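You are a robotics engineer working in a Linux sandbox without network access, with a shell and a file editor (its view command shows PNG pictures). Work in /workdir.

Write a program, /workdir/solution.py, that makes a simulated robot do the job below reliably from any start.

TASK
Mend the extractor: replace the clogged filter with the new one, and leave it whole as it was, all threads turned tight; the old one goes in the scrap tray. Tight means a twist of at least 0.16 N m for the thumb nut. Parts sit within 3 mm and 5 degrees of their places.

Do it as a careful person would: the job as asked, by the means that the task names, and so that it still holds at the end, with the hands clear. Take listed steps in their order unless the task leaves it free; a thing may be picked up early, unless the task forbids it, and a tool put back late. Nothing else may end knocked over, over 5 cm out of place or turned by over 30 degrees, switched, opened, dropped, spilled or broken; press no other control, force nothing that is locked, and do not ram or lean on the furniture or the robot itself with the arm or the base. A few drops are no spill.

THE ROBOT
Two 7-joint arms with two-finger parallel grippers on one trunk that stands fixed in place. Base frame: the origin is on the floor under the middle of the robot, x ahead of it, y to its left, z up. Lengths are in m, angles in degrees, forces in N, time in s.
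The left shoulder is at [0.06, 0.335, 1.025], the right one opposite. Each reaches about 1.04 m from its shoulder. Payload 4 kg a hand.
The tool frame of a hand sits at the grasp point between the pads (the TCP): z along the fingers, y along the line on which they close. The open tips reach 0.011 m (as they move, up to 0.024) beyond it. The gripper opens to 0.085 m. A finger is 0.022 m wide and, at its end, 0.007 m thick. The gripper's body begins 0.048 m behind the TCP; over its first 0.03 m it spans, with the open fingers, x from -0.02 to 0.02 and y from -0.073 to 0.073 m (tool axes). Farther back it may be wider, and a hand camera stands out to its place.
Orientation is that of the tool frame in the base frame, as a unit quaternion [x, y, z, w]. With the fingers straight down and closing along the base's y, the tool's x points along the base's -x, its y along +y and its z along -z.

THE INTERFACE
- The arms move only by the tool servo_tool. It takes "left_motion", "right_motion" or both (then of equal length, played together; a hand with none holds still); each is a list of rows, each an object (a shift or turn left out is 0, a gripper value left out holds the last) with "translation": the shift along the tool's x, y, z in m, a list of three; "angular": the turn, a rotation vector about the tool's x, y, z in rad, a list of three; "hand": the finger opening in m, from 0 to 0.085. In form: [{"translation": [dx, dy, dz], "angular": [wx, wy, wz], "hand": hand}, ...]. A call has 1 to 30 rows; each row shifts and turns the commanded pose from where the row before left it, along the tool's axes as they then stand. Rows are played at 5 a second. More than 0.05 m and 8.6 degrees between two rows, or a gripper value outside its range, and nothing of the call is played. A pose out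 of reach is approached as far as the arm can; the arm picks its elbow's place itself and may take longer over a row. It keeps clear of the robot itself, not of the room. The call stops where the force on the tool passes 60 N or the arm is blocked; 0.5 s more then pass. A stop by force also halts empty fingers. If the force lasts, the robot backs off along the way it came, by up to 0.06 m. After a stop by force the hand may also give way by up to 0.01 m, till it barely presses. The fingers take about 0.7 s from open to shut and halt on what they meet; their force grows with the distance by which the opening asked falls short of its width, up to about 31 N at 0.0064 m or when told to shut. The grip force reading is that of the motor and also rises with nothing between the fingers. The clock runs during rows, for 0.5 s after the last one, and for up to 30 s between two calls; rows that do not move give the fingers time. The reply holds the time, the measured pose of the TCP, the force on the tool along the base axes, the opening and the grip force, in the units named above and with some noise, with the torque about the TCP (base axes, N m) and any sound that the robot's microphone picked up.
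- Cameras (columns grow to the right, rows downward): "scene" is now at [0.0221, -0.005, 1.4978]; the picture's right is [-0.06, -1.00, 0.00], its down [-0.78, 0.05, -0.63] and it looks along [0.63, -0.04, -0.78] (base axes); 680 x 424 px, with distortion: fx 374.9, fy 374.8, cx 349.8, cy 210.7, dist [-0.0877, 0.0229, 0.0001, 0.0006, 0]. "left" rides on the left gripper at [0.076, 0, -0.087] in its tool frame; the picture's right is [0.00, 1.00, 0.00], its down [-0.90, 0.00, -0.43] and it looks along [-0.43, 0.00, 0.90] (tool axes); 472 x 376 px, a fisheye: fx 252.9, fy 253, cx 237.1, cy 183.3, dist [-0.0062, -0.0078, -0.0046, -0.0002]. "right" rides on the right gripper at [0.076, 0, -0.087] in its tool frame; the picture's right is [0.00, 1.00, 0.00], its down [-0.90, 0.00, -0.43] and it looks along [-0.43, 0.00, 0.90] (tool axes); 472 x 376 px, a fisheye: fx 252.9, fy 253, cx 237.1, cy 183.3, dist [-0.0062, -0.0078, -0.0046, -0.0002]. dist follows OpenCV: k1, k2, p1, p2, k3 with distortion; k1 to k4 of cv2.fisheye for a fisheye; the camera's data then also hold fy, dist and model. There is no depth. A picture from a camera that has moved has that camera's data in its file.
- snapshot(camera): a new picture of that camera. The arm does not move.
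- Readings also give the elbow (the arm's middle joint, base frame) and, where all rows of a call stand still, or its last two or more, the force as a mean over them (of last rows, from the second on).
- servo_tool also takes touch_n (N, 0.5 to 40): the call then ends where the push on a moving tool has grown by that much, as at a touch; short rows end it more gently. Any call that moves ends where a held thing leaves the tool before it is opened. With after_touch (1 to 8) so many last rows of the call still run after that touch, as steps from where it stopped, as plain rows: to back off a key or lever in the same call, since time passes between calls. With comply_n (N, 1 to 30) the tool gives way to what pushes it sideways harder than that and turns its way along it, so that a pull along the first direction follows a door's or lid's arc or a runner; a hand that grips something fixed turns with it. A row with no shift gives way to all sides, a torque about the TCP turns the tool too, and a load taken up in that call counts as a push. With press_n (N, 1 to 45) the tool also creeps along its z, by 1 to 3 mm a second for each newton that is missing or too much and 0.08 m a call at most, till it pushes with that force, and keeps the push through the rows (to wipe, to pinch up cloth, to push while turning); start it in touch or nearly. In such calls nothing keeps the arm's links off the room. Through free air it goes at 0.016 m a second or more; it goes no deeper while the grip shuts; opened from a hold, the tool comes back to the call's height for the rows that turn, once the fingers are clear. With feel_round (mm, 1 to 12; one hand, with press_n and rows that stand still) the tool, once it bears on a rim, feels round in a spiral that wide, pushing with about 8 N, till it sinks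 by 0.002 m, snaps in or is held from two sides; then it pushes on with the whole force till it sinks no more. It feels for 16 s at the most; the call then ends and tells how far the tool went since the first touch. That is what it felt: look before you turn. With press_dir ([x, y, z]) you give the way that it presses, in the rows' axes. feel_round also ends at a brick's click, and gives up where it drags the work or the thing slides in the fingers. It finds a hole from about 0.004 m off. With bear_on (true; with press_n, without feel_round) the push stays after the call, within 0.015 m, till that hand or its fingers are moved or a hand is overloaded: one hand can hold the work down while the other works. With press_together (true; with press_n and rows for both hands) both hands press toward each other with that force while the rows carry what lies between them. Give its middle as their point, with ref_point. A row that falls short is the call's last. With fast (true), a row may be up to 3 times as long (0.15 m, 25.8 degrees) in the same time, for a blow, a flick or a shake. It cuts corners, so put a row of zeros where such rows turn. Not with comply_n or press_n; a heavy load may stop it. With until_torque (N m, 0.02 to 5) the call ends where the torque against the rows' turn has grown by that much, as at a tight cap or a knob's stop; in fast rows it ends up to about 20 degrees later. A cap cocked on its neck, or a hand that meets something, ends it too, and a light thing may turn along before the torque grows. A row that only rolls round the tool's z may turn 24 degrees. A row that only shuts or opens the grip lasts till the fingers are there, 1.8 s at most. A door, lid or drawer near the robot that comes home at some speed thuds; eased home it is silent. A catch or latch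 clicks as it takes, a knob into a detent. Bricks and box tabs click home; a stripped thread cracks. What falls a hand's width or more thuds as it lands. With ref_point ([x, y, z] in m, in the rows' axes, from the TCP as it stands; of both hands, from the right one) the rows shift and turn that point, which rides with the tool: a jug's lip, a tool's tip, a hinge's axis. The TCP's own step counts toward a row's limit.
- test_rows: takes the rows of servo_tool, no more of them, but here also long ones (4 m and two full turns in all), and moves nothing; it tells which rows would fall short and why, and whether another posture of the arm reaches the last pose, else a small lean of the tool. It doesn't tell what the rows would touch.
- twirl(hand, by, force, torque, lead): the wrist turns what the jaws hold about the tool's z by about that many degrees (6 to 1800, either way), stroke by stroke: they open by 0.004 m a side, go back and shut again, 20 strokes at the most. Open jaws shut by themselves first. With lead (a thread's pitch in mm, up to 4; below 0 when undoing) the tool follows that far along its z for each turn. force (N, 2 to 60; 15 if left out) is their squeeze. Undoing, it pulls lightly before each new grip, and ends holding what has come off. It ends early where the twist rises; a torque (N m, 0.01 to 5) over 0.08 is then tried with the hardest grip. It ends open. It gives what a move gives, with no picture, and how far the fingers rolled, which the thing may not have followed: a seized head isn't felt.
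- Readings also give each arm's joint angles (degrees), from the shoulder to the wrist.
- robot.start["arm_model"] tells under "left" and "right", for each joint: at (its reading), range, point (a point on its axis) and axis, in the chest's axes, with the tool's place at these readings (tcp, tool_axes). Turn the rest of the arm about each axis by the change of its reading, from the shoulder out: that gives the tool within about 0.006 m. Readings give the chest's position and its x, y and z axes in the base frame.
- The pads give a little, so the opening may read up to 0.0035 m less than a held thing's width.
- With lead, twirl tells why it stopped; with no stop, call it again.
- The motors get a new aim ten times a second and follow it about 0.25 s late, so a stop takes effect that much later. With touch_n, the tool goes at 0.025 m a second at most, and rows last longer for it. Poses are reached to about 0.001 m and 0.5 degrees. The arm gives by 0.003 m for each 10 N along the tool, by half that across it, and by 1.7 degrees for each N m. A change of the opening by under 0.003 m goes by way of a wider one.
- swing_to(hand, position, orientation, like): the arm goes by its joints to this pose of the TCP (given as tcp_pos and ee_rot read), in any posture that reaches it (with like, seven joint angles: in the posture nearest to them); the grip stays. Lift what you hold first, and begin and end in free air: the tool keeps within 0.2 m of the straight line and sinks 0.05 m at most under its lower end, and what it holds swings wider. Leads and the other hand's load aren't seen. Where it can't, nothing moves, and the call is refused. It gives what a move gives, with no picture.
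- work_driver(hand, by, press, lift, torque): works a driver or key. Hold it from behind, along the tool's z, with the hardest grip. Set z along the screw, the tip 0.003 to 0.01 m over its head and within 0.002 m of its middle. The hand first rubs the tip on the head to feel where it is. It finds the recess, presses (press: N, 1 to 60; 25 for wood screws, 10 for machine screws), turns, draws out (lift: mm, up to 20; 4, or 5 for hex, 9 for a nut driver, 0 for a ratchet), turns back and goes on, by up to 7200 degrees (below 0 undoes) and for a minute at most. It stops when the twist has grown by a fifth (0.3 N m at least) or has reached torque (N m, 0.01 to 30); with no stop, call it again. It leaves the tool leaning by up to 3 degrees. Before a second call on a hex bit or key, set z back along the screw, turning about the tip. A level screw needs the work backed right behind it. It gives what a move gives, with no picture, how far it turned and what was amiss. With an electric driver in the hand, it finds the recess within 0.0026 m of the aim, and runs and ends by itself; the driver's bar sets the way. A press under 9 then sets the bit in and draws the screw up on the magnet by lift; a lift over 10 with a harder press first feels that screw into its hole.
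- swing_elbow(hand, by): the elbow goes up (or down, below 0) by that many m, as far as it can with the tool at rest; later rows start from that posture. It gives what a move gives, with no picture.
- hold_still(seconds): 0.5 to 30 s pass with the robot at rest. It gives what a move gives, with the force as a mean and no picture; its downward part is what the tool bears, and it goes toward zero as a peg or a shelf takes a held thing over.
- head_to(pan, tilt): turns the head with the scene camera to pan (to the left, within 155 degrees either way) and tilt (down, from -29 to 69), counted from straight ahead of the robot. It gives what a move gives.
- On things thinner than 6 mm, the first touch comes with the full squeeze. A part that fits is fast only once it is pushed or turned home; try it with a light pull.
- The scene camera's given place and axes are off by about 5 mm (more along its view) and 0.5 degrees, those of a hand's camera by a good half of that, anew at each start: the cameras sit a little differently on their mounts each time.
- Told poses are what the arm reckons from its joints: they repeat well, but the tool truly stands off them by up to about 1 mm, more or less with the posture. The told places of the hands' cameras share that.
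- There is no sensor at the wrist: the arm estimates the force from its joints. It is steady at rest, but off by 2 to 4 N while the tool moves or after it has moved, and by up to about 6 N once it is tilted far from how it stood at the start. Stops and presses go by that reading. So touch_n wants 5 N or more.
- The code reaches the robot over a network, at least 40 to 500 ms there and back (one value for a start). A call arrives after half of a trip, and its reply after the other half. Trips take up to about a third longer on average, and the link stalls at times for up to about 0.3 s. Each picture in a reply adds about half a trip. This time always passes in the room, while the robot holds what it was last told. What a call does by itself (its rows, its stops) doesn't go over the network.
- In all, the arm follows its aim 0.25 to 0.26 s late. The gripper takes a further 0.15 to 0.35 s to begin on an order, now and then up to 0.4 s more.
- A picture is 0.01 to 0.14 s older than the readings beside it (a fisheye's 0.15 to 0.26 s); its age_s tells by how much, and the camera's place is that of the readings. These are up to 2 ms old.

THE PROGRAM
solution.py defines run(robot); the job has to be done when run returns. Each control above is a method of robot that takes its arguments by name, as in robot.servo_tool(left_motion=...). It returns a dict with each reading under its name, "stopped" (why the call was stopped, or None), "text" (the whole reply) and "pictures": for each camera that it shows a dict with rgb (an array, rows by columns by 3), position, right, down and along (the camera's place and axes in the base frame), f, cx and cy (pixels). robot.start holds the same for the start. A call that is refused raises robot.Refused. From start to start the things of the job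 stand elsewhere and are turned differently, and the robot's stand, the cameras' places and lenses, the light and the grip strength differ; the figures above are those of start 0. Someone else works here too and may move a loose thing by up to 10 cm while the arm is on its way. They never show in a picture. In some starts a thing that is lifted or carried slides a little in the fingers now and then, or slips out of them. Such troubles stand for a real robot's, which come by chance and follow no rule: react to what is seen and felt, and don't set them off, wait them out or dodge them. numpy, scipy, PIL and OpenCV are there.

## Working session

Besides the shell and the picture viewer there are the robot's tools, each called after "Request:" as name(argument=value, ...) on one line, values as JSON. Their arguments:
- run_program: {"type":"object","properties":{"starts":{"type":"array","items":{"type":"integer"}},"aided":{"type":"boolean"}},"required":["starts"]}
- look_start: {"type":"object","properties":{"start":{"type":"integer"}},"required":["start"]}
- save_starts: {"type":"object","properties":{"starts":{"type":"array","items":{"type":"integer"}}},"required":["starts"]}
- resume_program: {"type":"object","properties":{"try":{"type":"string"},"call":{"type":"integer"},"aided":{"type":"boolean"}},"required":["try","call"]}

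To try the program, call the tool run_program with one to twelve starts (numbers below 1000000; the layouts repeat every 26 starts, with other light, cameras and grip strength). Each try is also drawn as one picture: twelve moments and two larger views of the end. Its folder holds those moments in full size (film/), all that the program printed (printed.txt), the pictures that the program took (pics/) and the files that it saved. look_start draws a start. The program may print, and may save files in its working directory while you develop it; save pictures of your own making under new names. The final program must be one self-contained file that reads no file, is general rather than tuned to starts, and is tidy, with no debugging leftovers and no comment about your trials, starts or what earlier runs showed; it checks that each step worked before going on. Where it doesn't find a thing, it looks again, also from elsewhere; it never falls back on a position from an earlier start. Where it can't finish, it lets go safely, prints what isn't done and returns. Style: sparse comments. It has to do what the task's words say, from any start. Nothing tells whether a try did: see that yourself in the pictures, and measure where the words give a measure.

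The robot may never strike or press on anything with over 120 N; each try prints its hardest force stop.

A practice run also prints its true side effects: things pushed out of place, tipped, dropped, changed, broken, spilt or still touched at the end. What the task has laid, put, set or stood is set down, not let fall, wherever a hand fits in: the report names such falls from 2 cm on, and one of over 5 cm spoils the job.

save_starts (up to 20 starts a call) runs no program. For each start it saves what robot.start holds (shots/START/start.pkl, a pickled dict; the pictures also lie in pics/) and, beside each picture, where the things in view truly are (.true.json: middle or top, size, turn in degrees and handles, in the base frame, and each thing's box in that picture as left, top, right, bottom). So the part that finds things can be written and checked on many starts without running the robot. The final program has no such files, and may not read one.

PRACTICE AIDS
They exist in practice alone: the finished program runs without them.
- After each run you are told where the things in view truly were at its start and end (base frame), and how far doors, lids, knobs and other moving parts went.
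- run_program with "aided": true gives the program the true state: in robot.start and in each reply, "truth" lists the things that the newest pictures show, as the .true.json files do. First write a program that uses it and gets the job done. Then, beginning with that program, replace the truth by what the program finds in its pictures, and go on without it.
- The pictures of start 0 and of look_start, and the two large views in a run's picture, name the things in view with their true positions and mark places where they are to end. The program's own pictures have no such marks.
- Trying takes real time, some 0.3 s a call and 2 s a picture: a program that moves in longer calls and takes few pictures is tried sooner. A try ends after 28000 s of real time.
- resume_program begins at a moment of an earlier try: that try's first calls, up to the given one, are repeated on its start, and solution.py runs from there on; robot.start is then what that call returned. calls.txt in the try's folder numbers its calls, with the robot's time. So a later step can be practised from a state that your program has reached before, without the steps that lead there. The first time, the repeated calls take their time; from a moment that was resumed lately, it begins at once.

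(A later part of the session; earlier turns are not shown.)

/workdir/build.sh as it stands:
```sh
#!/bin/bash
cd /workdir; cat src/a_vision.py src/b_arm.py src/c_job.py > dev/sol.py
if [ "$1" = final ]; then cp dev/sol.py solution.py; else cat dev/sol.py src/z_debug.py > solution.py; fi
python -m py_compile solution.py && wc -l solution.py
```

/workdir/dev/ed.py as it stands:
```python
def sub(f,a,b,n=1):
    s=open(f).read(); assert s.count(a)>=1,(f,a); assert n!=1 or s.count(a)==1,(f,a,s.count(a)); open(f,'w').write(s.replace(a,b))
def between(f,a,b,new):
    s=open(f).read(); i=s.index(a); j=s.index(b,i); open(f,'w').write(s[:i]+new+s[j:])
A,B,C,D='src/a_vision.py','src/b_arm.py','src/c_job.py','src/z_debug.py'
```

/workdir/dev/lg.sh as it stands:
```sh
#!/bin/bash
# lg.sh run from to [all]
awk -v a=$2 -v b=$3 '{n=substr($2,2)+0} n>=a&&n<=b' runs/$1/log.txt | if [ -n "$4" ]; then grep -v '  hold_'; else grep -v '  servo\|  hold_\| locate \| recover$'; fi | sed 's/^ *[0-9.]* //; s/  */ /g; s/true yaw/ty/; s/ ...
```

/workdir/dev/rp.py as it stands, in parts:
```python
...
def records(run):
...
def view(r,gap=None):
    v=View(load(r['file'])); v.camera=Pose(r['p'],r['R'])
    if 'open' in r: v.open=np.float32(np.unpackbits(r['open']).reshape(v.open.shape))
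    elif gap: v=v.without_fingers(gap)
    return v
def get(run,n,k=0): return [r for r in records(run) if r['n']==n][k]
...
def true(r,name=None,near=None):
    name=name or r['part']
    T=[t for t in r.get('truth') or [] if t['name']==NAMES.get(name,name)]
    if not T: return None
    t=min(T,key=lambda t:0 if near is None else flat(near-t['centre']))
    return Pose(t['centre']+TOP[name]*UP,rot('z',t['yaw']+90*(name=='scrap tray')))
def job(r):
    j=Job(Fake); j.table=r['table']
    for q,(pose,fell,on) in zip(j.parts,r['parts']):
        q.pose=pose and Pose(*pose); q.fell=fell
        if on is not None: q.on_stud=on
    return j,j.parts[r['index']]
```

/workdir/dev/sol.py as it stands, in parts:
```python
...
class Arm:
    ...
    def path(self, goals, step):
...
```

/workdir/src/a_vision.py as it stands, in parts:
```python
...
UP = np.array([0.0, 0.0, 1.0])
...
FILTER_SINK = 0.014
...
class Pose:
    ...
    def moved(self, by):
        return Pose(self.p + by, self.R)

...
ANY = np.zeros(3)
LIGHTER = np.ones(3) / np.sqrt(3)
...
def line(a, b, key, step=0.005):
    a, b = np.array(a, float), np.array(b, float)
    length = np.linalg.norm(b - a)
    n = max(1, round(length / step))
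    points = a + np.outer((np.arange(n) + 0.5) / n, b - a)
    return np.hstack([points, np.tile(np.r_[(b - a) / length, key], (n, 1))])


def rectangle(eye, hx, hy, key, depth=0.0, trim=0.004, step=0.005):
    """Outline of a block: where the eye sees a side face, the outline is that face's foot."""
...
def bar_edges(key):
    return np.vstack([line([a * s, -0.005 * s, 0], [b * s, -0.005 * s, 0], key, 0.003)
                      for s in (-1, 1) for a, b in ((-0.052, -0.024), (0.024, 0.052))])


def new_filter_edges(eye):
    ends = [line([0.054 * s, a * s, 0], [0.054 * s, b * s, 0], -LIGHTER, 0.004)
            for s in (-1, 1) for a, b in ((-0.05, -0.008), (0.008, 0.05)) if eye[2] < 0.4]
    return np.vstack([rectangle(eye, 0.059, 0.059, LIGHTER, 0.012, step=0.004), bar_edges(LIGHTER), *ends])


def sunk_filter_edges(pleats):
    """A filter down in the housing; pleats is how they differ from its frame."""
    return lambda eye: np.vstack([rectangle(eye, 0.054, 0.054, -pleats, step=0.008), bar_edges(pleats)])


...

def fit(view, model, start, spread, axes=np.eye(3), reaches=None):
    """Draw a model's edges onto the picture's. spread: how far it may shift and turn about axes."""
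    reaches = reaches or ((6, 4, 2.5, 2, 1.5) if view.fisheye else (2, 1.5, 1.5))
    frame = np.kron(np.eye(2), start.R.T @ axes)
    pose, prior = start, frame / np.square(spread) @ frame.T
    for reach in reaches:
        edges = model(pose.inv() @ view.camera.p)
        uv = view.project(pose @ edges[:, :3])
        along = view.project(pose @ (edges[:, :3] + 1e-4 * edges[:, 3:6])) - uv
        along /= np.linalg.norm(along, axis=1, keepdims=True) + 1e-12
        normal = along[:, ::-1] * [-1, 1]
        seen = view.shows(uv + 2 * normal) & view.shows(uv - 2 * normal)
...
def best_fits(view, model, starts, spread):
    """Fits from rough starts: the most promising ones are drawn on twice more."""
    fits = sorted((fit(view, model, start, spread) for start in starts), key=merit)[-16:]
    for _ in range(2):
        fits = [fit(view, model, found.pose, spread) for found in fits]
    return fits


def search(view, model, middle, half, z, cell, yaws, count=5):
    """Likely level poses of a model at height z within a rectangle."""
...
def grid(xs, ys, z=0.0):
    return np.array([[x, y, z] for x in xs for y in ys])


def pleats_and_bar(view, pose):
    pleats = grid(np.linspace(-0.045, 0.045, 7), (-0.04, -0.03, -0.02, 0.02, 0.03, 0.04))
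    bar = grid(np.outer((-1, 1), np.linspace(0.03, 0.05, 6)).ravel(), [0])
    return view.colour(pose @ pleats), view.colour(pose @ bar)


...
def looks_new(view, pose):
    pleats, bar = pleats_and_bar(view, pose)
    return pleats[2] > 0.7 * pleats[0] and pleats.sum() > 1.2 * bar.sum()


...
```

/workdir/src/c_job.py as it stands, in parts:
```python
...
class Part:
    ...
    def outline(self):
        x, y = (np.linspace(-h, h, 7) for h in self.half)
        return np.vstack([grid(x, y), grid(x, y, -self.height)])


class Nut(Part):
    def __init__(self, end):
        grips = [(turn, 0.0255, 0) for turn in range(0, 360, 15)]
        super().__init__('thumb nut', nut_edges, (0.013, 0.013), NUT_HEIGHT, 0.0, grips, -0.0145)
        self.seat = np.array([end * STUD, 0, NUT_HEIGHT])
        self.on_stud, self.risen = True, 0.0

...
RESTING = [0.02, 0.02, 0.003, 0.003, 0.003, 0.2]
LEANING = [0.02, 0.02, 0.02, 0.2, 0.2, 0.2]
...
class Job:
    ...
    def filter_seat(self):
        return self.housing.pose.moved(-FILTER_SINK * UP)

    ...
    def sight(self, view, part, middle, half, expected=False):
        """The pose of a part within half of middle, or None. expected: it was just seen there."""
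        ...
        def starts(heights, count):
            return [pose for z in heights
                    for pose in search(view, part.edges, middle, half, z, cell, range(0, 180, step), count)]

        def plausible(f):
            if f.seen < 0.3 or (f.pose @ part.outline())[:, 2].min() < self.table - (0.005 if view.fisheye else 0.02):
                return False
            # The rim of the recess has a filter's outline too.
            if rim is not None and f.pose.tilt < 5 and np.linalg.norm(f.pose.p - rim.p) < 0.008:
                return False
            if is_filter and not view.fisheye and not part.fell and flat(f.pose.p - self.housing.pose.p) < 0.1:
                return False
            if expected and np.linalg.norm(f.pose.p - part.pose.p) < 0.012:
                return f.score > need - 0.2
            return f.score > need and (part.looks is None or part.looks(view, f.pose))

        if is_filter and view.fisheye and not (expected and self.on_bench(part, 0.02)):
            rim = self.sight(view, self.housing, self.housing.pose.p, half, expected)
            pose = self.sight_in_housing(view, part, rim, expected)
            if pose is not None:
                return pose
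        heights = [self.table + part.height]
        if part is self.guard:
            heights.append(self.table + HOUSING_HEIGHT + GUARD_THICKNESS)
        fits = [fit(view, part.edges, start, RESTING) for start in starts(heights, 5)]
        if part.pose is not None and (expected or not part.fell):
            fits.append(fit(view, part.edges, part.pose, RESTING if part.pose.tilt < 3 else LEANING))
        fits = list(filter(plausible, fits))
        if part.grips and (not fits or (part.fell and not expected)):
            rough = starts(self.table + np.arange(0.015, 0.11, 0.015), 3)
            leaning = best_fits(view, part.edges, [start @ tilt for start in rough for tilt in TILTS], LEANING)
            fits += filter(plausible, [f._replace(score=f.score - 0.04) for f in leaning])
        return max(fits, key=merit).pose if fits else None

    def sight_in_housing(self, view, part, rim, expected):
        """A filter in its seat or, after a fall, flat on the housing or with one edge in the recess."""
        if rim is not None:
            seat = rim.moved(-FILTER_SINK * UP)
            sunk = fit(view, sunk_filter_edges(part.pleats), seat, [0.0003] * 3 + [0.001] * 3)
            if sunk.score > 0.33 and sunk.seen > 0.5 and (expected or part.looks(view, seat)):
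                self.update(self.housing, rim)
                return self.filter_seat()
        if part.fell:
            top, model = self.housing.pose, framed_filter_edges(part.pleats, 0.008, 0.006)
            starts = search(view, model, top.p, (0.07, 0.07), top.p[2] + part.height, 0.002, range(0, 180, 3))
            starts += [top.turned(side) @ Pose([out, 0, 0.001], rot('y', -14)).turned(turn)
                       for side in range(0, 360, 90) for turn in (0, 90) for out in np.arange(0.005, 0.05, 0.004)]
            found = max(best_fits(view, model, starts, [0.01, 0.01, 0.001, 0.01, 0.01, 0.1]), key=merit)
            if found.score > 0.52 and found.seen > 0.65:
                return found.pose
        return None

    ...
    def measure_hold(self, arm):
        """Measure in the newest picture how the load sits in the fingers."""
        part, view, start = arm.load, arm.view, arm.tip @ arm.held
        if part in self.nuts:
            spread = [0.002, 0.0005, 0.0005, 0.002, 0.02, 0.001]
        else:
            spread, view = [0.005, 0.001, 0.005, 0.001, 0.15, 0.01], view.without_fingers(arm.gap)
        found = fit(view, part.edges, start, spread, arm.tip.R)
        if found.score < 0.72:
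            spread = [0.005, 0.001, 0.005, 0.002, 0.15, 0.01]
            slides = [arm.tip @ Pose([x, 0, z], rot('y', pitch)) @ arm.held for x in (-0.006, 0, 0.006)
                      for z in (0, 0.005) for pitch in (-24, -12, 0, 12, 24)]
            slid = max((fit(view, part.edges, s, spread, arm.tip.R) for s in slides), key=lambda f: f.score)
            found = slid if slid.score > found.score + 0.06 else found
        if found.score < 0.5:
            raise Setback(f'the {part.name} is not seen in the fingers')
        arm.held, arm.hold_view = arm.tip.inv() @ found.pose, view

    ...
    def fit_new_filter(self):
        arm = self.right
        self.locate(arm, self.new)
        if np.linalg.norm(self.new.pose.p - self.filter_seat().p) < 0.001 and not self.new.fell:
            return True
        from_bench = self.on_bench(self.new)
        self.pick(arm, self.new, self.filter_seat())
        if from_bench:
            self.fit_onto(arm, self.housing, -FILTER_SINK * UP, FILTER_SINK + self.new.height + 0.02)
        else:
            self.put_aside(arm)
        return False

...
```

View /workdir/dev/m.png

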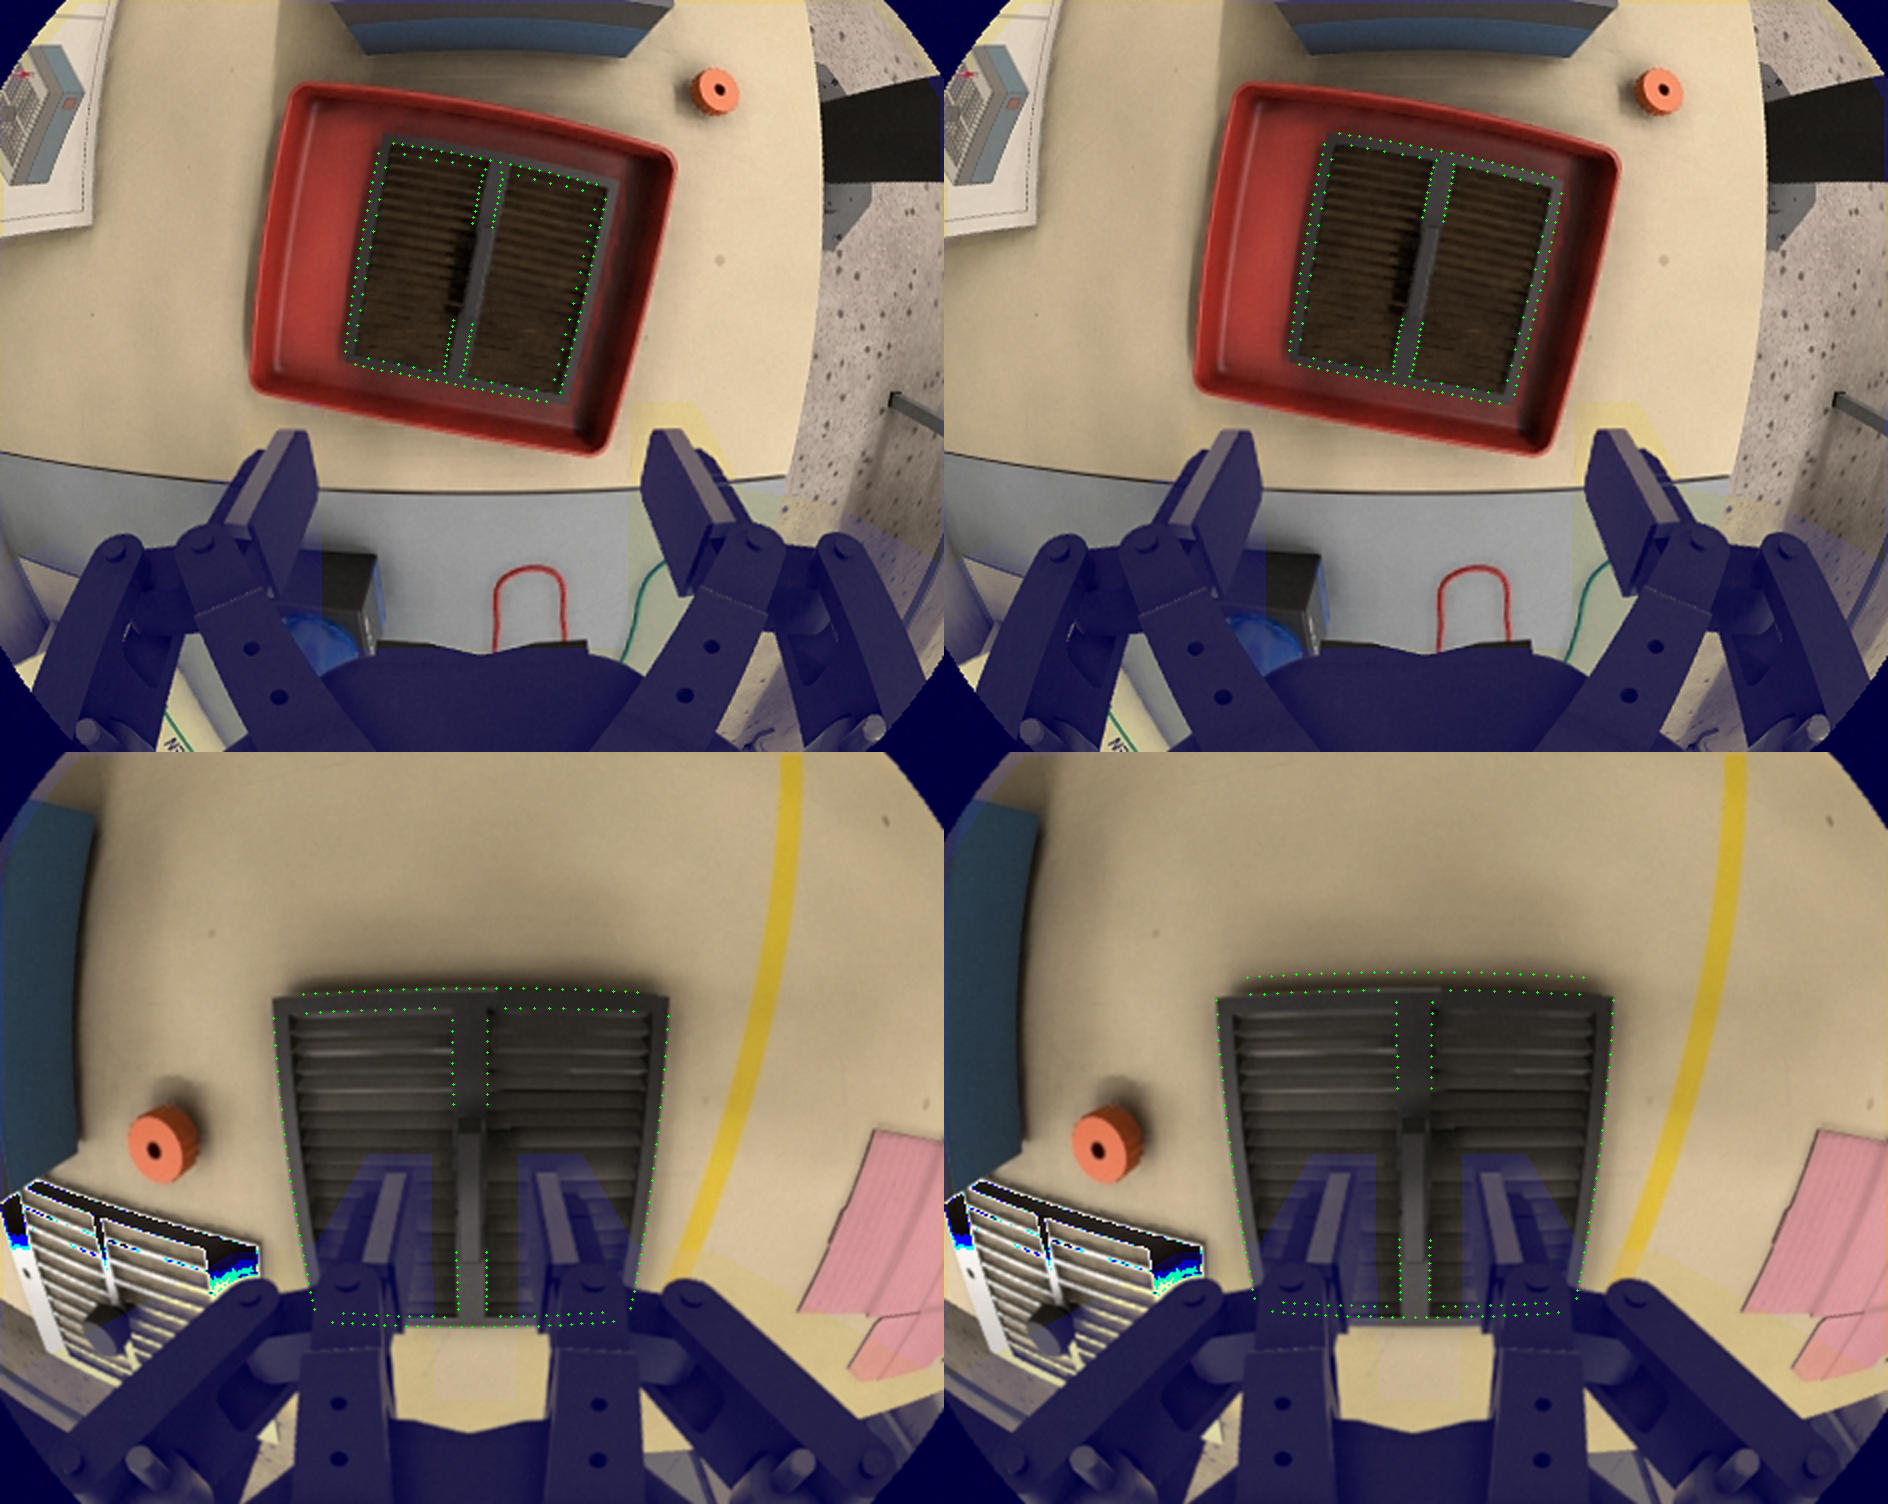

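```bash
cd /workdir; W=170 dev/lg.sh 014_start22 160 185 | grep -v 'sight extractor'; W=170 dev/lg.sh 014_start9 186 205 | grep -v 'sight extractor'
```

```text
#161 release left
#166 sight old None [] others ['0.67', '0.62'] 27 
#169 sight old None [] others ['0.75', '0.69'] 27 
#172 sight old [707.6, 243.0, 754.3] y78.5 t0.0 ['0.89/1.00'] others ['0.51', '0.49'] 6 ERR [-0.4, -1.0, -1.7] ty -102.0 tilt 0
#175 sight old [708.2, 243.2, 755.5] y78.5 t0.6 ['0.95/1.00'] others ['0.62', '0.62'] 27 ERR [0.2, -0.8, -0.5] ty -102.0 tilt 0
#178 sight scrap tray [719.7, 241.6, 768.4] y168.8 t0.0 ['0.98/0.94'] others ['0.61', '0.60'] 6 ERR [-0.3, -0.4, -1.6] ty -101.0 tilt 0
#182 sight new filter [759.5, -211.8, 751.2] y139.7 t0.0 ['0.80/1.00'] others ['0.65', '0.55'] 6 ERR [0.5, 0.2, -0.8] ty 140.0 tilt 0
#182 pick right new filter [697.8, 44.8, 803.1] y90.1 t0.0
#185 sight new filter [759.5, -211.9, 751.5] y139.8 t0.0 ['0.74/0.73'] others ['0.41', '0.23'] 6 ERR [0.5, 0.1, -0.5] ty 140.0 tilt 0
#189 sight new filter [602.9, -298.8, 751.7] y9.9 t0.0 ['0.77/1.00'] others ['0.74', '0.60'] 6 ERR [-0.1, 0.2, -0.3] ty 10.0 tilt 0
#189 pick right new filter [647.7, -55.1, 804.4] y90.1 t0.0
#192 sight new filter [608.3, -297.8, 752.1] y9.8 t0.0 ['0.51/0.75'] others ['0.64', '0.54'] 6 ERR [5.3, 1.2, 0.1] ty 10.0 tilt 0
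#195 sight new filter [608.4, -297.7, 752.3] y9.8 t0.0 ['0.50/0.73'] others ['0.66', '0.57'] 6 ERR [5.4, 1.3, 0.3] ty 10.0 tilt 0
#200 take_up right new filter
#203 hold new filter change [-5.4, 0.0, -0.8] [0.0, -0.6, -0.0] 0.63 31 [602.1, -298.7, 781.6] y9.8 t0.6 ERR [0.1, -0.7, -0.4] ty 10.0 tilt 0
#203 fit_onto right extractor 
```

```bash
cd /workdir; cat > dev/t37.py <<'E'
import sys; sys.path[:0]=['dev']
from rp import *
from multiprocessing import Pool
cv2.setNumThreads(1)
S=[(6,4,2.5,2,1.5),(4,3,2.5,2,1.5),(3,2.5,2,1.5,1.5),(2,2,1.5,1.5)]
def one(run):
    out=[]
    for r in records(run):
        if 'got' not in r or r['got'] is None or r['part'] not in('clogged filter','new filter','guard','extractor','scrap tray'): continue
        T=true(r); v=view(r); j,part=job(r)
        if T is None or not v.fisheye or np.linalg.norm(r['got'][0]-T.p)>0.007 or ('filter' in r['part'] and T.p[2]>0.76): continue
        z=r['table']+part.height if T.p[2]<0.78 or r['part']=='extractor' else r['table']+0.082
        st=search(v,part.edges,T.p,(.02,.02),z,0.002,range(0,180,3),1)[0]
        row=[]
        for start in (st,Pose(*r['last'])):
            for s in S:
                f=fit(v,part.edges,start,RESTING,reaches=s); row.append((np.linalg.norm(f.pose.p-T.p)<0.003,f.score))
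        out.append((r['part'],row))
    return out
with Pool(2) as P: O=sum(P.map(one,[d[5:] for d in glob.glob('runs/014*')]),[])
for name in sorted({o[0] for o in O}):
    A=np.array([o[1] for o in O if o[0]==name],float); print(name,len(A),'ok',np.round(A[:,:,0].mean(0),2),'score',np.round(A[:,:,1].mean(0),2))
    for ks in ([0,4],[0,2,4,6],[2,6],[0,4,6],[0,3,4,7]):
        B=A[:,ks]; b=B[np.arange(len(B)),B[:,:,1].argmax(1)]; print('   ',ks,np.round(b.mean(0),3),np.round(np.percentile(b[:,1],[0,5]),2),end='')
    print()
E
export OMP_NUM_THREADS=1; time python dev/t37.py
```

```text
clogged filter 29 ok [0.66 0.86 0.79 0.76 0.93 0.93 0.93 0.9 ] score [0.76 0.84 0.81 0.78 0.87 0.86 0.86 0.85]
    [0, 4] [0.966 0.868] [0.62 0.77]    [0, 2, 4, 6] [1.   0.88] [0.76 0.79]    [2, 6] [1.    0.879] [0.76 0.79]    [0, 4, 6] [1.   0.88] [0.76 0.79]    [0, 3, 4, 7] [1.   0.88] [0.77 0.8 ]
extractor 73 ok [0.97 0.99 0.9  0.78 0.99 0.99 0.99 0.97] score [0.92 0.92 0.89 0.84 0.92 0.92 0.92 0.92]
    [0, 4] [0.986 0.921] [0.8  0.86]    [0, 2, 4, 6] [0.986 0.922] [0.81 0.86]    [2, 6] [0.986 0.922] [0.81 0.86]    [0, 4, 6] [0.986 0.922] [0.81 0.86]    [0, 3, 4, 7] [0.986 0.922] [0.8  0.86]
guard 178 ok [1.   1.   0.99 0.99 0.98 0.98 0.97 0.97] score [0.84 0.84 0.84 0.82 0.83 0.83 0.83 0.82]
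    [0, 4] [1.    0.839] [0.74 0.78]    [0, 2, 4, 6] [1.   0.84] [0.74 0.78]    [2, 6] [1.    0.839] [0.74 0.78]    [0, 4, 6] [1.   0.84] [0.74 0.78]    [0, 3, 4, 7] [1.   0.84] [0.74 0.78]
new filter 27 ok [0.81 0.59 0.52 0.41 0.93 0.89 0.78 0.59] score [0.73 0.64 0.64 0.6  0.73 0.73 0.71 0.68]
    [0, 4] [0.926 0.758] [0.51 0.58]    [0, 2, 4, 6] [0.926 0.759] [0.51 0.58]    [2, 6] [0.889 0.747] [0.5  0.52]    [0, 4, 6] [0.926 0.759] [0.51 0.58]    [0, 3, 4, 7] [0.926 0.759] [0.52 0.58]
scrap tray 42 ok [1. 1. 1. 1. 1. 1. 1. 1.] score [0.96 0.96 0.96 0.96 0.96 0.96 0.96 0.96]
    [0, 4] [1.    0.958] [0.87 0.87]    [0, 2, 4, 6] [1.    0.959] [0.87 0.87]    [2, 6] [1.    0.958] [0.87 0.87]    [0, 4, 6] [1.    0.958] [0.87 0.87]    [0, 3, 4, 7] [1.    0.959] [0.87 0.87]
real	0m47.585s
user	1m31.803s
sys	0m0.485s
```

```bash
cd /workdir; python - <<'E'
import sys; sys.path[:0]=['dev']
from ed import *
sub(A,"def fit(view, model, start, spread, axes=np.eye(3), reaches=None):","def fit(view, model, start, spread, axes=np.eye(3), near=False):")
sub(A,"""    reaches = reaches or ((6, 4, 2.5, 2, 1.5) if view.fisheye else (2, 1.5, 1.5))
""","""    reaches = ((3, 2.5, 2, 1.5, 1.5) if near else (6, 4, 2.5, 2, 1.5)) if view.fisheye else (2, 1.5, 1.5)
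""")
sub(C,"""        fits = [fit(view, part.edges, start, RESTING) for start in starts(heights, 5)]
        if part.pose is not None and (expected or not part.fell):
            fits.append(fit(view, part.edges, part.pose, RESTING if part.pose.tilt < 3 else LEANING))
        fits = list(filter(plausible, fits))
""","""        known = [part.pose] if part.pose and (expected or not part.fell) else []
        fits = [fit(view, part.edges, start, RESTING if start.tilt < 3 else LEANING, near=near)
                for start in known + starts(heights, 5) for near in (False, True)]
        fits = list(filter(plausible, fits))
""")
sub(A,"""    for _ in range(2):
        fits = [fit(view, model, found.pose, spread) for found in fits]
""","""    for near in (False, True):
        fits = [fit(view, model, found.pose, spread, near=near) for found in fits]
""")
E
./build.sh; cat > dev/t38.py <<'E'
import sys; sys.path[:0]=['dev']
from rp import *
def outline(eye): return rectangle(eye, 0.059, 0.059, LIGHTER, 0.012, step=0.004)
def anyk(eye):
    e=new_filter_edges(eye); n=len(outline(eye)); e[n:,6:]=0; return e
def outbar(eye): return np.vstack([outline(eye),bar_edges(ANY)])
for run in sorted(glob.glob('runs/014*'))+['runs/013_start16','runs/013_start3']:
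    for r in records(run[5:]):
        if r['part']=='new filter' and 'got' in r and true(r) is not None and true(r).p[2]<0.76:
            v=view(r); T=true(r)
            if not v.fisheye: continue
            o=[]
            for m in (new_filter_edges,outline,outbar,anyk):
                f=max((fit(v,m,T,RESTING,near=k) for k in (0,1)),key=merit); o.append('%.2f (%.1f)'%(f.score,1000*np.linalg.norm(f.pose.p-T.p)))
            a,b=pleats_and_bar(v,T)
            print(run[9:],r['n'],r['args'][2],*o,'ratio %.2f'%(a.sum()/b.sum()))
E
python dev/t38.py
```

```text
1428 solution.py
start0 175 False 0.86 (1.2) 0.99 (1.1) 0.95 (1.1) 0.89 (1.2) ratio 1.36
start0 178 True 0.73 (0.6) 0.96 (0.6) 0.87 (0.7) 0.87 (0.6) ratio 1.10
start1 176 False 0.81 (0.8) 0.99 (0.6) 0.93 (0.6) 0.88 (0.8) ratio 1.44
start1 179 True 0.83 (0.6) 0.96 (0.6) 0.95 (0.6) 0.85 (0.7) ratio 2.37
start10 181 False 0.87 (1.9) 0.98 (1.7) 0.94 (1.8) 0.90 (1.9) ratio 1.49
start10 184 True 0.74 (1.4) 0.89 (1.4) 0.82 (1.5) 0.82 (1.5) ratio 1.37
start11 184 False 0.81 (1.0) 0.88 (1.2) 0.86 (1.1) 0.82 (1.0) ratio 1.45
start11 187 True 0.78 (0.8) 0.95 (0.8) 0.90 (0.8) 0.88 (0.8) ratio 1.59
start2 302 False 0.71 (0.7) 0.88 (1.0) 0.85 (0.9) 0.85 (0.7) ratio 1.41
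start2 305 True 0.78 (0.8) 0.95 (1.1) 0.86 (1.0) 0.79 (0.8) ratio 2.11
start2 309 True 0.41 (1.3) 0.68 (2.6) 0.73 (2.6) 0.71 (0.9) ratio 0.74
start2 314 False 0.67 (0.5) 0.80 (0.9) 0.80 (0.8) 0.80 (0.5) ratio 1.24
start2 320 False 0.73 (0.4) 0.90 (0.7) 0.86 (0.7) 0.86 (0.4) ratio 1.37
start2 323 True 0.74 (0.8) 0.97 (0.9) 0.88 (0.9) 0.79 (0.8) ratio 2.30
start22 182 False 0.80 (0.9) 0.99 (0.8) 0.96 (0.8) 0.91 (0.8) ratio 1.40
start22 185 True 0.74 (0.7) 0.91 (0.7) 0.85 (0.7) 0.87 (0.7) ratio 1.12
start4 176 False 0.72 (0.4) 0.92 (0.4) 0.87 (0.4) 0.85 (0.6) ratio 1.29
start4 179 True 0.76 (0.4) 0.95 (0.4) 0.88 (0.4) 0.77 (0.4) ratio 1.97
start5 184 False 0.84 (0.3) 0.99 (0.2) 0.92 (0.2) 0.87 (0.3) ratio 1.53
start5 187 True 0.73 (0.6) 0.96 (0.7) 0.84 (0.7) 0.85 (0.7) ratio 1.30
start6 200 False 0.81 (1.7) 0.99 (1.6) 0.91 (1.6) 0.88 (1.6) ratio 1.38
start6 203 True 0.67 (1.0) 0.92 (1.0) 0.85 (1.0) 0.82 (1.0) ratio 1.00
start7 178 False 0.80 (0.7) 0.99 (0.6) 0.93 (0.6) 0.89 (0.7) ratio 1.42
start7 181 True 0.76 (0.7) 0.97 (0.6) 0.90 (0.6) 0.83 (0.8) ratio 1.51
start7 185 True 0.77 (0.7) 0.96 (0.7) 0.91 (0.7) 0.92 (0.7) ratio 1.13
start8 170 False 0.80 (0.7) 0.99 (0.5) 0.93 (0.5) 0.90 (0.7) ratio 1.40
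start8 173 True 0.83 (0.4) 0.98 (0.4) 0.94 (0.4) 0.84 (0.4) ratio 2.27
start9 189 False 0.77 (0.4) 0.96 (0.2) 0.92 (0.3) 0.91 (0.3) ratio 1.34
start9 192 True 0.50 (0.5) 0.79 (4.0) 0.77 (4.0) 0.68 (0.5) ratio 0.89
start9 195 True 0.48 (0.5) 0.73 (0.7) 0.70 (0.8) 0.65 (0.6) ratio 0.81
start16 181 False 0.78 (1.7) 0.97 (1.6) 0.92 (1.6) 0.91 (1.6) ratio 1.37
start16 184 True 0.64 (1.4) 0.96 (1.4) 0.89 (1.3) 0.82 (1.3) ratio 1.01
start3 180 False 0.80 (0.7) 0.98 (0.7) 0.94 (0.7) 0.93 (0.6) ratio 1.43
start3 183 True 0.66 (0.6) 0.95 (0.5) 0.87 (0.6) 0.83 (0.6) ratio 0.82
```

```bash
cd /workdir; cat > dev/t39.py <<'E'
import sys; sys.path[:0]=['dev']
from rp import *
def outline(eye): return rectangle(eye, 0.059, 0.059, LIGHTER, 0.012, step=0.004)
def anyk(eye):
    e=new_filter_edges(eye); n=len(outline(eye)); e[n:,6:]=0; return e
def anybar(eye):
    e=new_filter_edges(eye); n=len(outline(eye)); e[n:n+len(bar_edges(ANY)),6:]=0; return e
for run in sorted(glob.glob('runs/014*')):
    for r in records(run[5:]):
        if r['part']=='new filter' and 'tip' in r and true(r) is not None and true(r).p[2]<0.8:
            v=view(r,r['gap']); T=true(r); tip=Pose(*r['tip']); st=tip@Pose(*r['held'])
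            o=[]
            for m in (new_filter_edges,anybar,anyk):
                f=fit(v,m,st,[0.005, 0.001, 0.005, 0.001, 0.15, 0.01],tip.R); o.append('%.2f %s t%.1f |'%(f.score,np.round(1000*(f.pose.p-T.p),1),f.pose.tilt))
            print(run[9:],r['n'],*o)
E
python dev/t39.py
```

```text
start0 187 0.84 [-0.8 -0.1 -0.3] t0.1 | 0.91 [-0.8 -0.1 -0.3] t0.1 | 0.91 [-0.8 -0.1 -0.3] t0.1 |
start1 185 0.63 [ 1.2 -0.7 -2.4] t9.2 | 0.63 [ 1.2 -0.7 -2.4] t9.2 | 0.88 [ 0.5  0.2 -0.7] t0.2 |
start10 193 0.87 [-0.4  1.4 -1. ] t0.0 | 0.91 [-0.4  1.4 -1. ] t0.0 | 0.91 [-0.4  1.4 -1. ] t0.0 |
start11 195 0.84 [ 0.6  0.5 -0.2] t0.2 | 0.90 [ 0.5  0.5 -0.2] t0.2 | 0.91 [ 0.5  0.4 -0.3] t0.2 |
start11 206 0.65 [ 0.   0.7 -0.1] t0.8 | 0.71 [-0.   0.7 -0.2] t0.8 | 0.72 [-0.   0.7 -0.2] t0.8 |
start2 330 0.76 [0.8 0.1 0.4] t0.1 | 0.76 [0.8 0.1 0.4] t0.1 | 0.78 [0.8 0.1 0.4] t0.1 |
start22 194 0.87 [ 0.1  0.  -0.1] t0.2 | 0.89 [ 0.1  0.  -0.1] t0.2 | 0.88 [ 0.1  0.  -0.1] t0.2 |
start4 187 0.80 [-0.1 -0.2  0.1] t0.3 | 0.80 [-0.1 -0.2  0.1] t0.3 | 0.86 [-0.1 -0.2  0.1] t0.3 |
start5 193 0.82 [ 0.5 -0.8  0.6] t0.2 | 0.85 [ 0.5 -0.8  0.6] t0.2 | 0.86 [ 0.5 -0.8  0.6] t0.1 |
start6 209 0.75 [-0.2  0.1 -0.6] t1.0 | 0.81 [-0.2  0.1 -0.6] t1.0 | 0.81 [-0.2  0.1 -0.6] t1.0 |
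start6 216 0.72 [-0.4  0.8 -1. ] t0.3 | 0.76 [-0.4  0.8 -1. ] t0.3 | 0.77 [-0.4  0.8 -1. ] t0.3 |
start7 194 0.87 [-0.1 -0.  -0.4] t0.1 | 0.88 [-0.1 -0.  -0.4] t0.1 | 0.88 [-0.1 -0.  -0.4] t0.1 |
start7 201 0.69 [-0.  -0.1  0.3] t0.3 | 0.78 [-0.  -0.1  0.3] t0.4 | 0.77 [-0.  -0.   0.3] t0.4 |
start8 179 0.80 [ 0.4  0.1 -0.3] t0.1 | 0.80 [ 0.4  0.1 -0.3] t0.1 | 0.82 [ 0.4  0.1 -0.3] t0.1 |
start9 203 0.38 [ 4.8  0.1 -0.6] t0.1 | 0.46 [ 4.8  0.1 -0.6] t0.2 | 0.62 [ 5.5  0.2 -0.6] t0.2 |
```

```bash
cd /workdir; python - <<'E'
import sys; sys.path[:0]=['dev']
from ed import *
between(A,"def new_filter_edges","def sunk_filter_edges",'''def new_filter_edges(eye):
    outline = rectangle(eye, 0.059, 0.059, LIGHTER, 0.012, step=0.004)
    if eye[2] > 0.4:
        return np.vstack([outline, bar_edges(LIGHTER)])
    ends = [line([0.054 * s, a * s, 0], [0.054 * s, b * s, 0], ANY, 0.004)
            for s in (-1, 1) for a, b in ((-0.05, -0.008), (0.008, 0.05))]
    return np.vstack([outline, bar_edges(ANY), *ends])


''')
sub(C,"if found.score < 0.72:","if found.score < (0.72 if part in self.nuts else 0.82):")
E
./build.sh; cat > dev/t40.py <<'E'
import sys; sys.path[:0]=['dev']
from rp import *
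O={}
for run in sorted(glob.glob('runs/014*'))+['runs/013_start16','runs/013_start3']:
    for r in records(run[5:]):
        if r['part']=='extractor' and r.get('got') and true(r) is not None:
            v=view(r); rim=Pose(*r['got'])
            if np.linalg.norm(rim.p-true(r).p)>0.005: continue
            seat=rim.moved(-FILTER_SINK*UP); st='empty'
            for nm in ('new filter','clogged filter'):
                T=true(r,nm)
                if T and np.linalg.norm(T.p-seat.p)<0.005: st=nm
            s=[fit(v,sunk_filter_edges(k),seat,[0.0003]*3+[0.001]*3) for k in (LIGHTER,-LIGHTER)]
            if s[0].seen<0.5: continue
            a,b=pleats_and_bar(v,seat)
            O.setdefault((st,r['args'][2]),[]).append([s[0].score,s[1].score,a.sum()/b.sum(),a.mean(),a[2]/a[0]/(b[2]/b[0])])
for k,A in O.items():
    print(k,len(A)); print(np.round(np.sort(A,0).T,2)[:,np.r_[0:3,-3:0]])
E
python dev/t40.py
```

```text
1431 solution.py
('clogged filter', False) 14
[[1.000e-02 2.000e-02 2.000e-02 7.000e-02 8.000e-02 1.000e-01]
 [4.700e-01 5.200e-01 5.300e-01 6.800e-01 6.900e-01 7.300e-01]
 [5.600e-01 5.600e-01 6.000e-01 6.400e-01 6.400e-01 7.000e-01]
 [2.365e+01 2.658e+01 2.977e+01 3.709e+01 3.766e+01 3.868e+01]
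 [4.100e-01 5.100e-01 5.100e-01 5.600e-01 5.800e-01 5.800e-01]]
('clogged filter', True) 12
[[0.000e+00 1.000e-02 1.000e-02 2.000e-02 2.000e-02 3.000e-02]
 [4.900e-01 5.900e-01 5.900e-01 7.700e-01 7.900e-01 7.900e-01]
 [6.300e-01 6.300e-01 6.400e-01 7.600e-01 8.000e-01 8.000e-01]
 [2.328e+01 2.777e+01 2.789e+01 3.577e+01 3.598e+01 3.770e+01]
 [4.100e-01 5.100e-01 5.200e-01 5.500e-01 5.500e-01 5.700e-01]]
('empty', False) 19
[[1.000e-02 3.000e-02 4.000e-02 1.100e-01 1.200e-01 1.300e-01]
 [7.000e-02 7.000e-02 1.000e-01 1.800e-01 1.800e-01 2.000e-01]
 [7.400e-01 7.800e-01 7.800e-01 8.800e-01 8.800e-01 8.900e-01]
 [3.686e+01 3.760e+01 3.862e+01 4.543e+01 4.587e+01 5.443e+01]
 [9.900e-01 9.900e-01 9.900e-01 1.040e+00 1.050e+00 1.050e+00]]
('new filter', False) 33
[[  0.37   0.41   0.41   0.63   0.68   0.7 ]
 [  0.     0.     0.     0.17   0.18   0.24]
 [  0.38   1.34   1.4    1.93   1.95   2.  ]
 [ 46.6   46.66  46.92  80.8   84.43 100.32]
 [  0.91   0.92   0.92   1.     1.02   1.02]]
('empty', True) 1Traceback (most recent call last):
  File "/workdir/dev/t40.py", line 18, in <module>
    print(k,len(A)); print(np.round(np.sort(A,0).T,2)[:,np.r_[0:3,-3:0]])
                           ~~~~~~~~~~~~~~~~~~~~~~~~~~^^^^^^^^^^^^^^^^^^^
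IndexError: index 1 is out of bounds for axis 1 with size 1
```

```bash
cd /workdir; python - <<'E'
import sys; sys.path[:0]=['dev']
from ed import *
sub(A,"return pleats[2] > 0.7 * pleats[0] and pleats.sum() > 1.2 * bar.sum()","return pleats[2] > 0.7 * pleats[0] and 1.15 * bar.mean() < pleats.mean() < 135")
sub(C,"""        return np.vstack([grid(x, y), grid(x, y, -self.height)])
""","""        return np.vstack([grid(x, y), grid(x, y, -self.height)])

    def is_at(self, pose, within):
        return self.pose is not None and np.linalg.norm(pose.p - self.pose.p) < within

    def recognised(self, view, pose):
        \"\"\"Away from where it last was, a part must also have the right colours.\"\"\"
        return self.looks is None or self.is_at(pose, 0.02) or self.looks(view, pose)
""")
sub(C,"""            if expected and np.linalg.norm(f.pose.p - part.pose.p) < 0.012:
                return f.score > need - 0.2
            return f.score > need and (part.looks is None or part.looks(view, f.pose))
""","""            return f.score > need - 0.2 * (expected and part.is_at(f.pose, 0.012)) and part.recognised(view, f.pose)
""")
sub(C,"sunk.score > 0.33 and sunk.seen > 0.5 and (expected or part.looks(view, seat))","sunk.score > 0.28 and sunk.seen > 0.5 and part.recognised(view, seat)")
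sub(C,"def sight_in_housing(self, view, part, rim, expected):","def sight_in_housing(self, view, part, rim):")
sub(C,"self.sight_in_housing(view, part, rim, expected)","self.sight_in_housing(view, part, rim)")
sub(C,"if np.linalg.norm(self.new.pose.p - self.filter_seat().p) < 0.001 and not self.new.fell:","if self.new.is_at(self.filter_seat(), 0.001) and not self.new.fell:")
E
./build.sh; cat > dev/t41.py <<'E'
import sys; sys.path[:0]=['dev']
from rp import *
from multiprocessing import Pool
cv2.setNumThreads(1)
def one(a):
    run,i=a; r=records(run)[i]; v=view(r); j,part=job(r); 
    if not v.fisheye: return None
    H=true(r,'extractor'); T=true(r)
    if H is None: return None
    j.housing.pose=H; j.new.fell=True; j.new.pose=Pose([.6,-.1,.87])
    if run.startswith('013'):
        p=j.sight(v,j.new,T.p,(.16,.16)); return 'askew',r['n'],p and np.round((p.p-T.p)*1000).tolist()
    p=j.sight_in_housing(v,j.new,None); return run,r['n'],p and np.round((p.p-H.p)*1000).tolist()
A=[('013_start0',i) for i,r in enumerate(records('013_start0')) if r['part']=='new filter' and 'got' in r and 681<=r['n']<=716]
for run in sorted(glob.glob('runs/014*')):
    R=records(run[5:]); A+=[(run[5:],i) for i,r in enumerate(R) if r['part']=='extractor' and r.get('got') and (true(r,'new filter') is None or true(r,'new filter').p[2]<0.79 or true(r,'new filter').p[2]>0.85)][2:4]
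with Pool(2) as P: print(*[o for o in P.map(one,A) if o])
E
OMP_NUM_THREADS=1 python dev/t41.py; cat dev/t6.py | head -30
```

```text
1436 solution.py
('askew', 681, [0.0, -1.0, -2.0]) ('askew', 687, [1.0, -0.0, -1.0]) ('askew', 690, [0.0, -0.0, -1.0]) ('askew', 693, [1.0, -0.0, -2.0]) ('askew', 696, [2.0, 0.0, -4.0]) ('askew', 699, [-15.0, 23.0, 60.0]) ('askew', 702, [-22.0, -4.0, 22.0]) ('askew', 705, [0.0, -0.0, -2.0]) ('askew', 708, [0.0, -1.0, -1.0]) ('askew', 711, [1.0, -0.0, -2.0]) ('askew', 714, [0.0, -0.0, -2.0]) ('014_start0', 191, None) ('014_start1', 189, None) ('014_start10', 197, None) ('014_start11', 199, None) ('014_start11', 210, None) ('014_start2', 168, None) ('014_start2', 190, None) ('014_start22', 198, None) ('014_start4', 191, None) ('014_start5', 197, None) ('014_start6', 213, None) ('014_start6', 220, None) ('014_start7', 198, None) ('014_start7', 205, None) ('014_start8', 183, None) ('014_start9', 207, None)
import sys,pickle,time; sys.path[:0]=['dev']
from sol import *
from t1 import mont
class Fake:
    Refused=RuntimeError
ims=[]
for i in range(26):
    r=Fake(); r.start=pickle.load(open(f'shots/{i}/start.pkl','rb')); j=Job(r)
    j.overview=lambda pan=0: View(r.start['pictures']['scene'])
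    try: j.survey()
    except Setback as e: print(i,e); continue
    j.nuts.sort(key=lambda n:-n.pose.p[1]); h=j.housing.pose.p
    j.guard_spot=next(j.free_spots(j.right,j.guard),None); out=[]
    def aside(arm,part,bound=None):
        g,w=j.grasp(arm,part,bound); arm.load,arm.width,arm.held=part,w,g.inv()@part.pose
        def sd(a,t,turns): part.pose=t; return True
        j.set_down=sd; j.put_aside(arm); arm.load=None
        return '%s %s'%(arm.side[0],np.round((part.pose.p-h)[:2]*1000).astype(int).tolist())
    try:
        for n in j.nuts: a=j.nut_arm(n); out.append(aside(a,n)); n.on_stud=False
        out.append(aside(j.right,j.guard))
        for part,b in ((j.new,j.filter_seat()),(j.guard,j.housing.pose)):
            g,w=j.grasp(j.right,part,b); out.append('(%d lean %d)'%(j.right.heading(g.R),180-g.tilt))
    except Setback as e: out.append(str(e))
    print(i,*out)
    P,free=j.bench; im=np.repeat(np.uint8(free)[...,None]*120,3,2)
    for p,c in ((j.guard,(255,255,255)),(j.nuts[0],(0,128,255)),(j.nuts[1],(0,128,255))):
        im[(box_distance(P.reshape(-1,3),p.pose,p.half,1,-1)<0).reshape(free.shape)]=c
    ims.append(im[::-1,::-1][20:-10].copy())
mont(ims,6)
```

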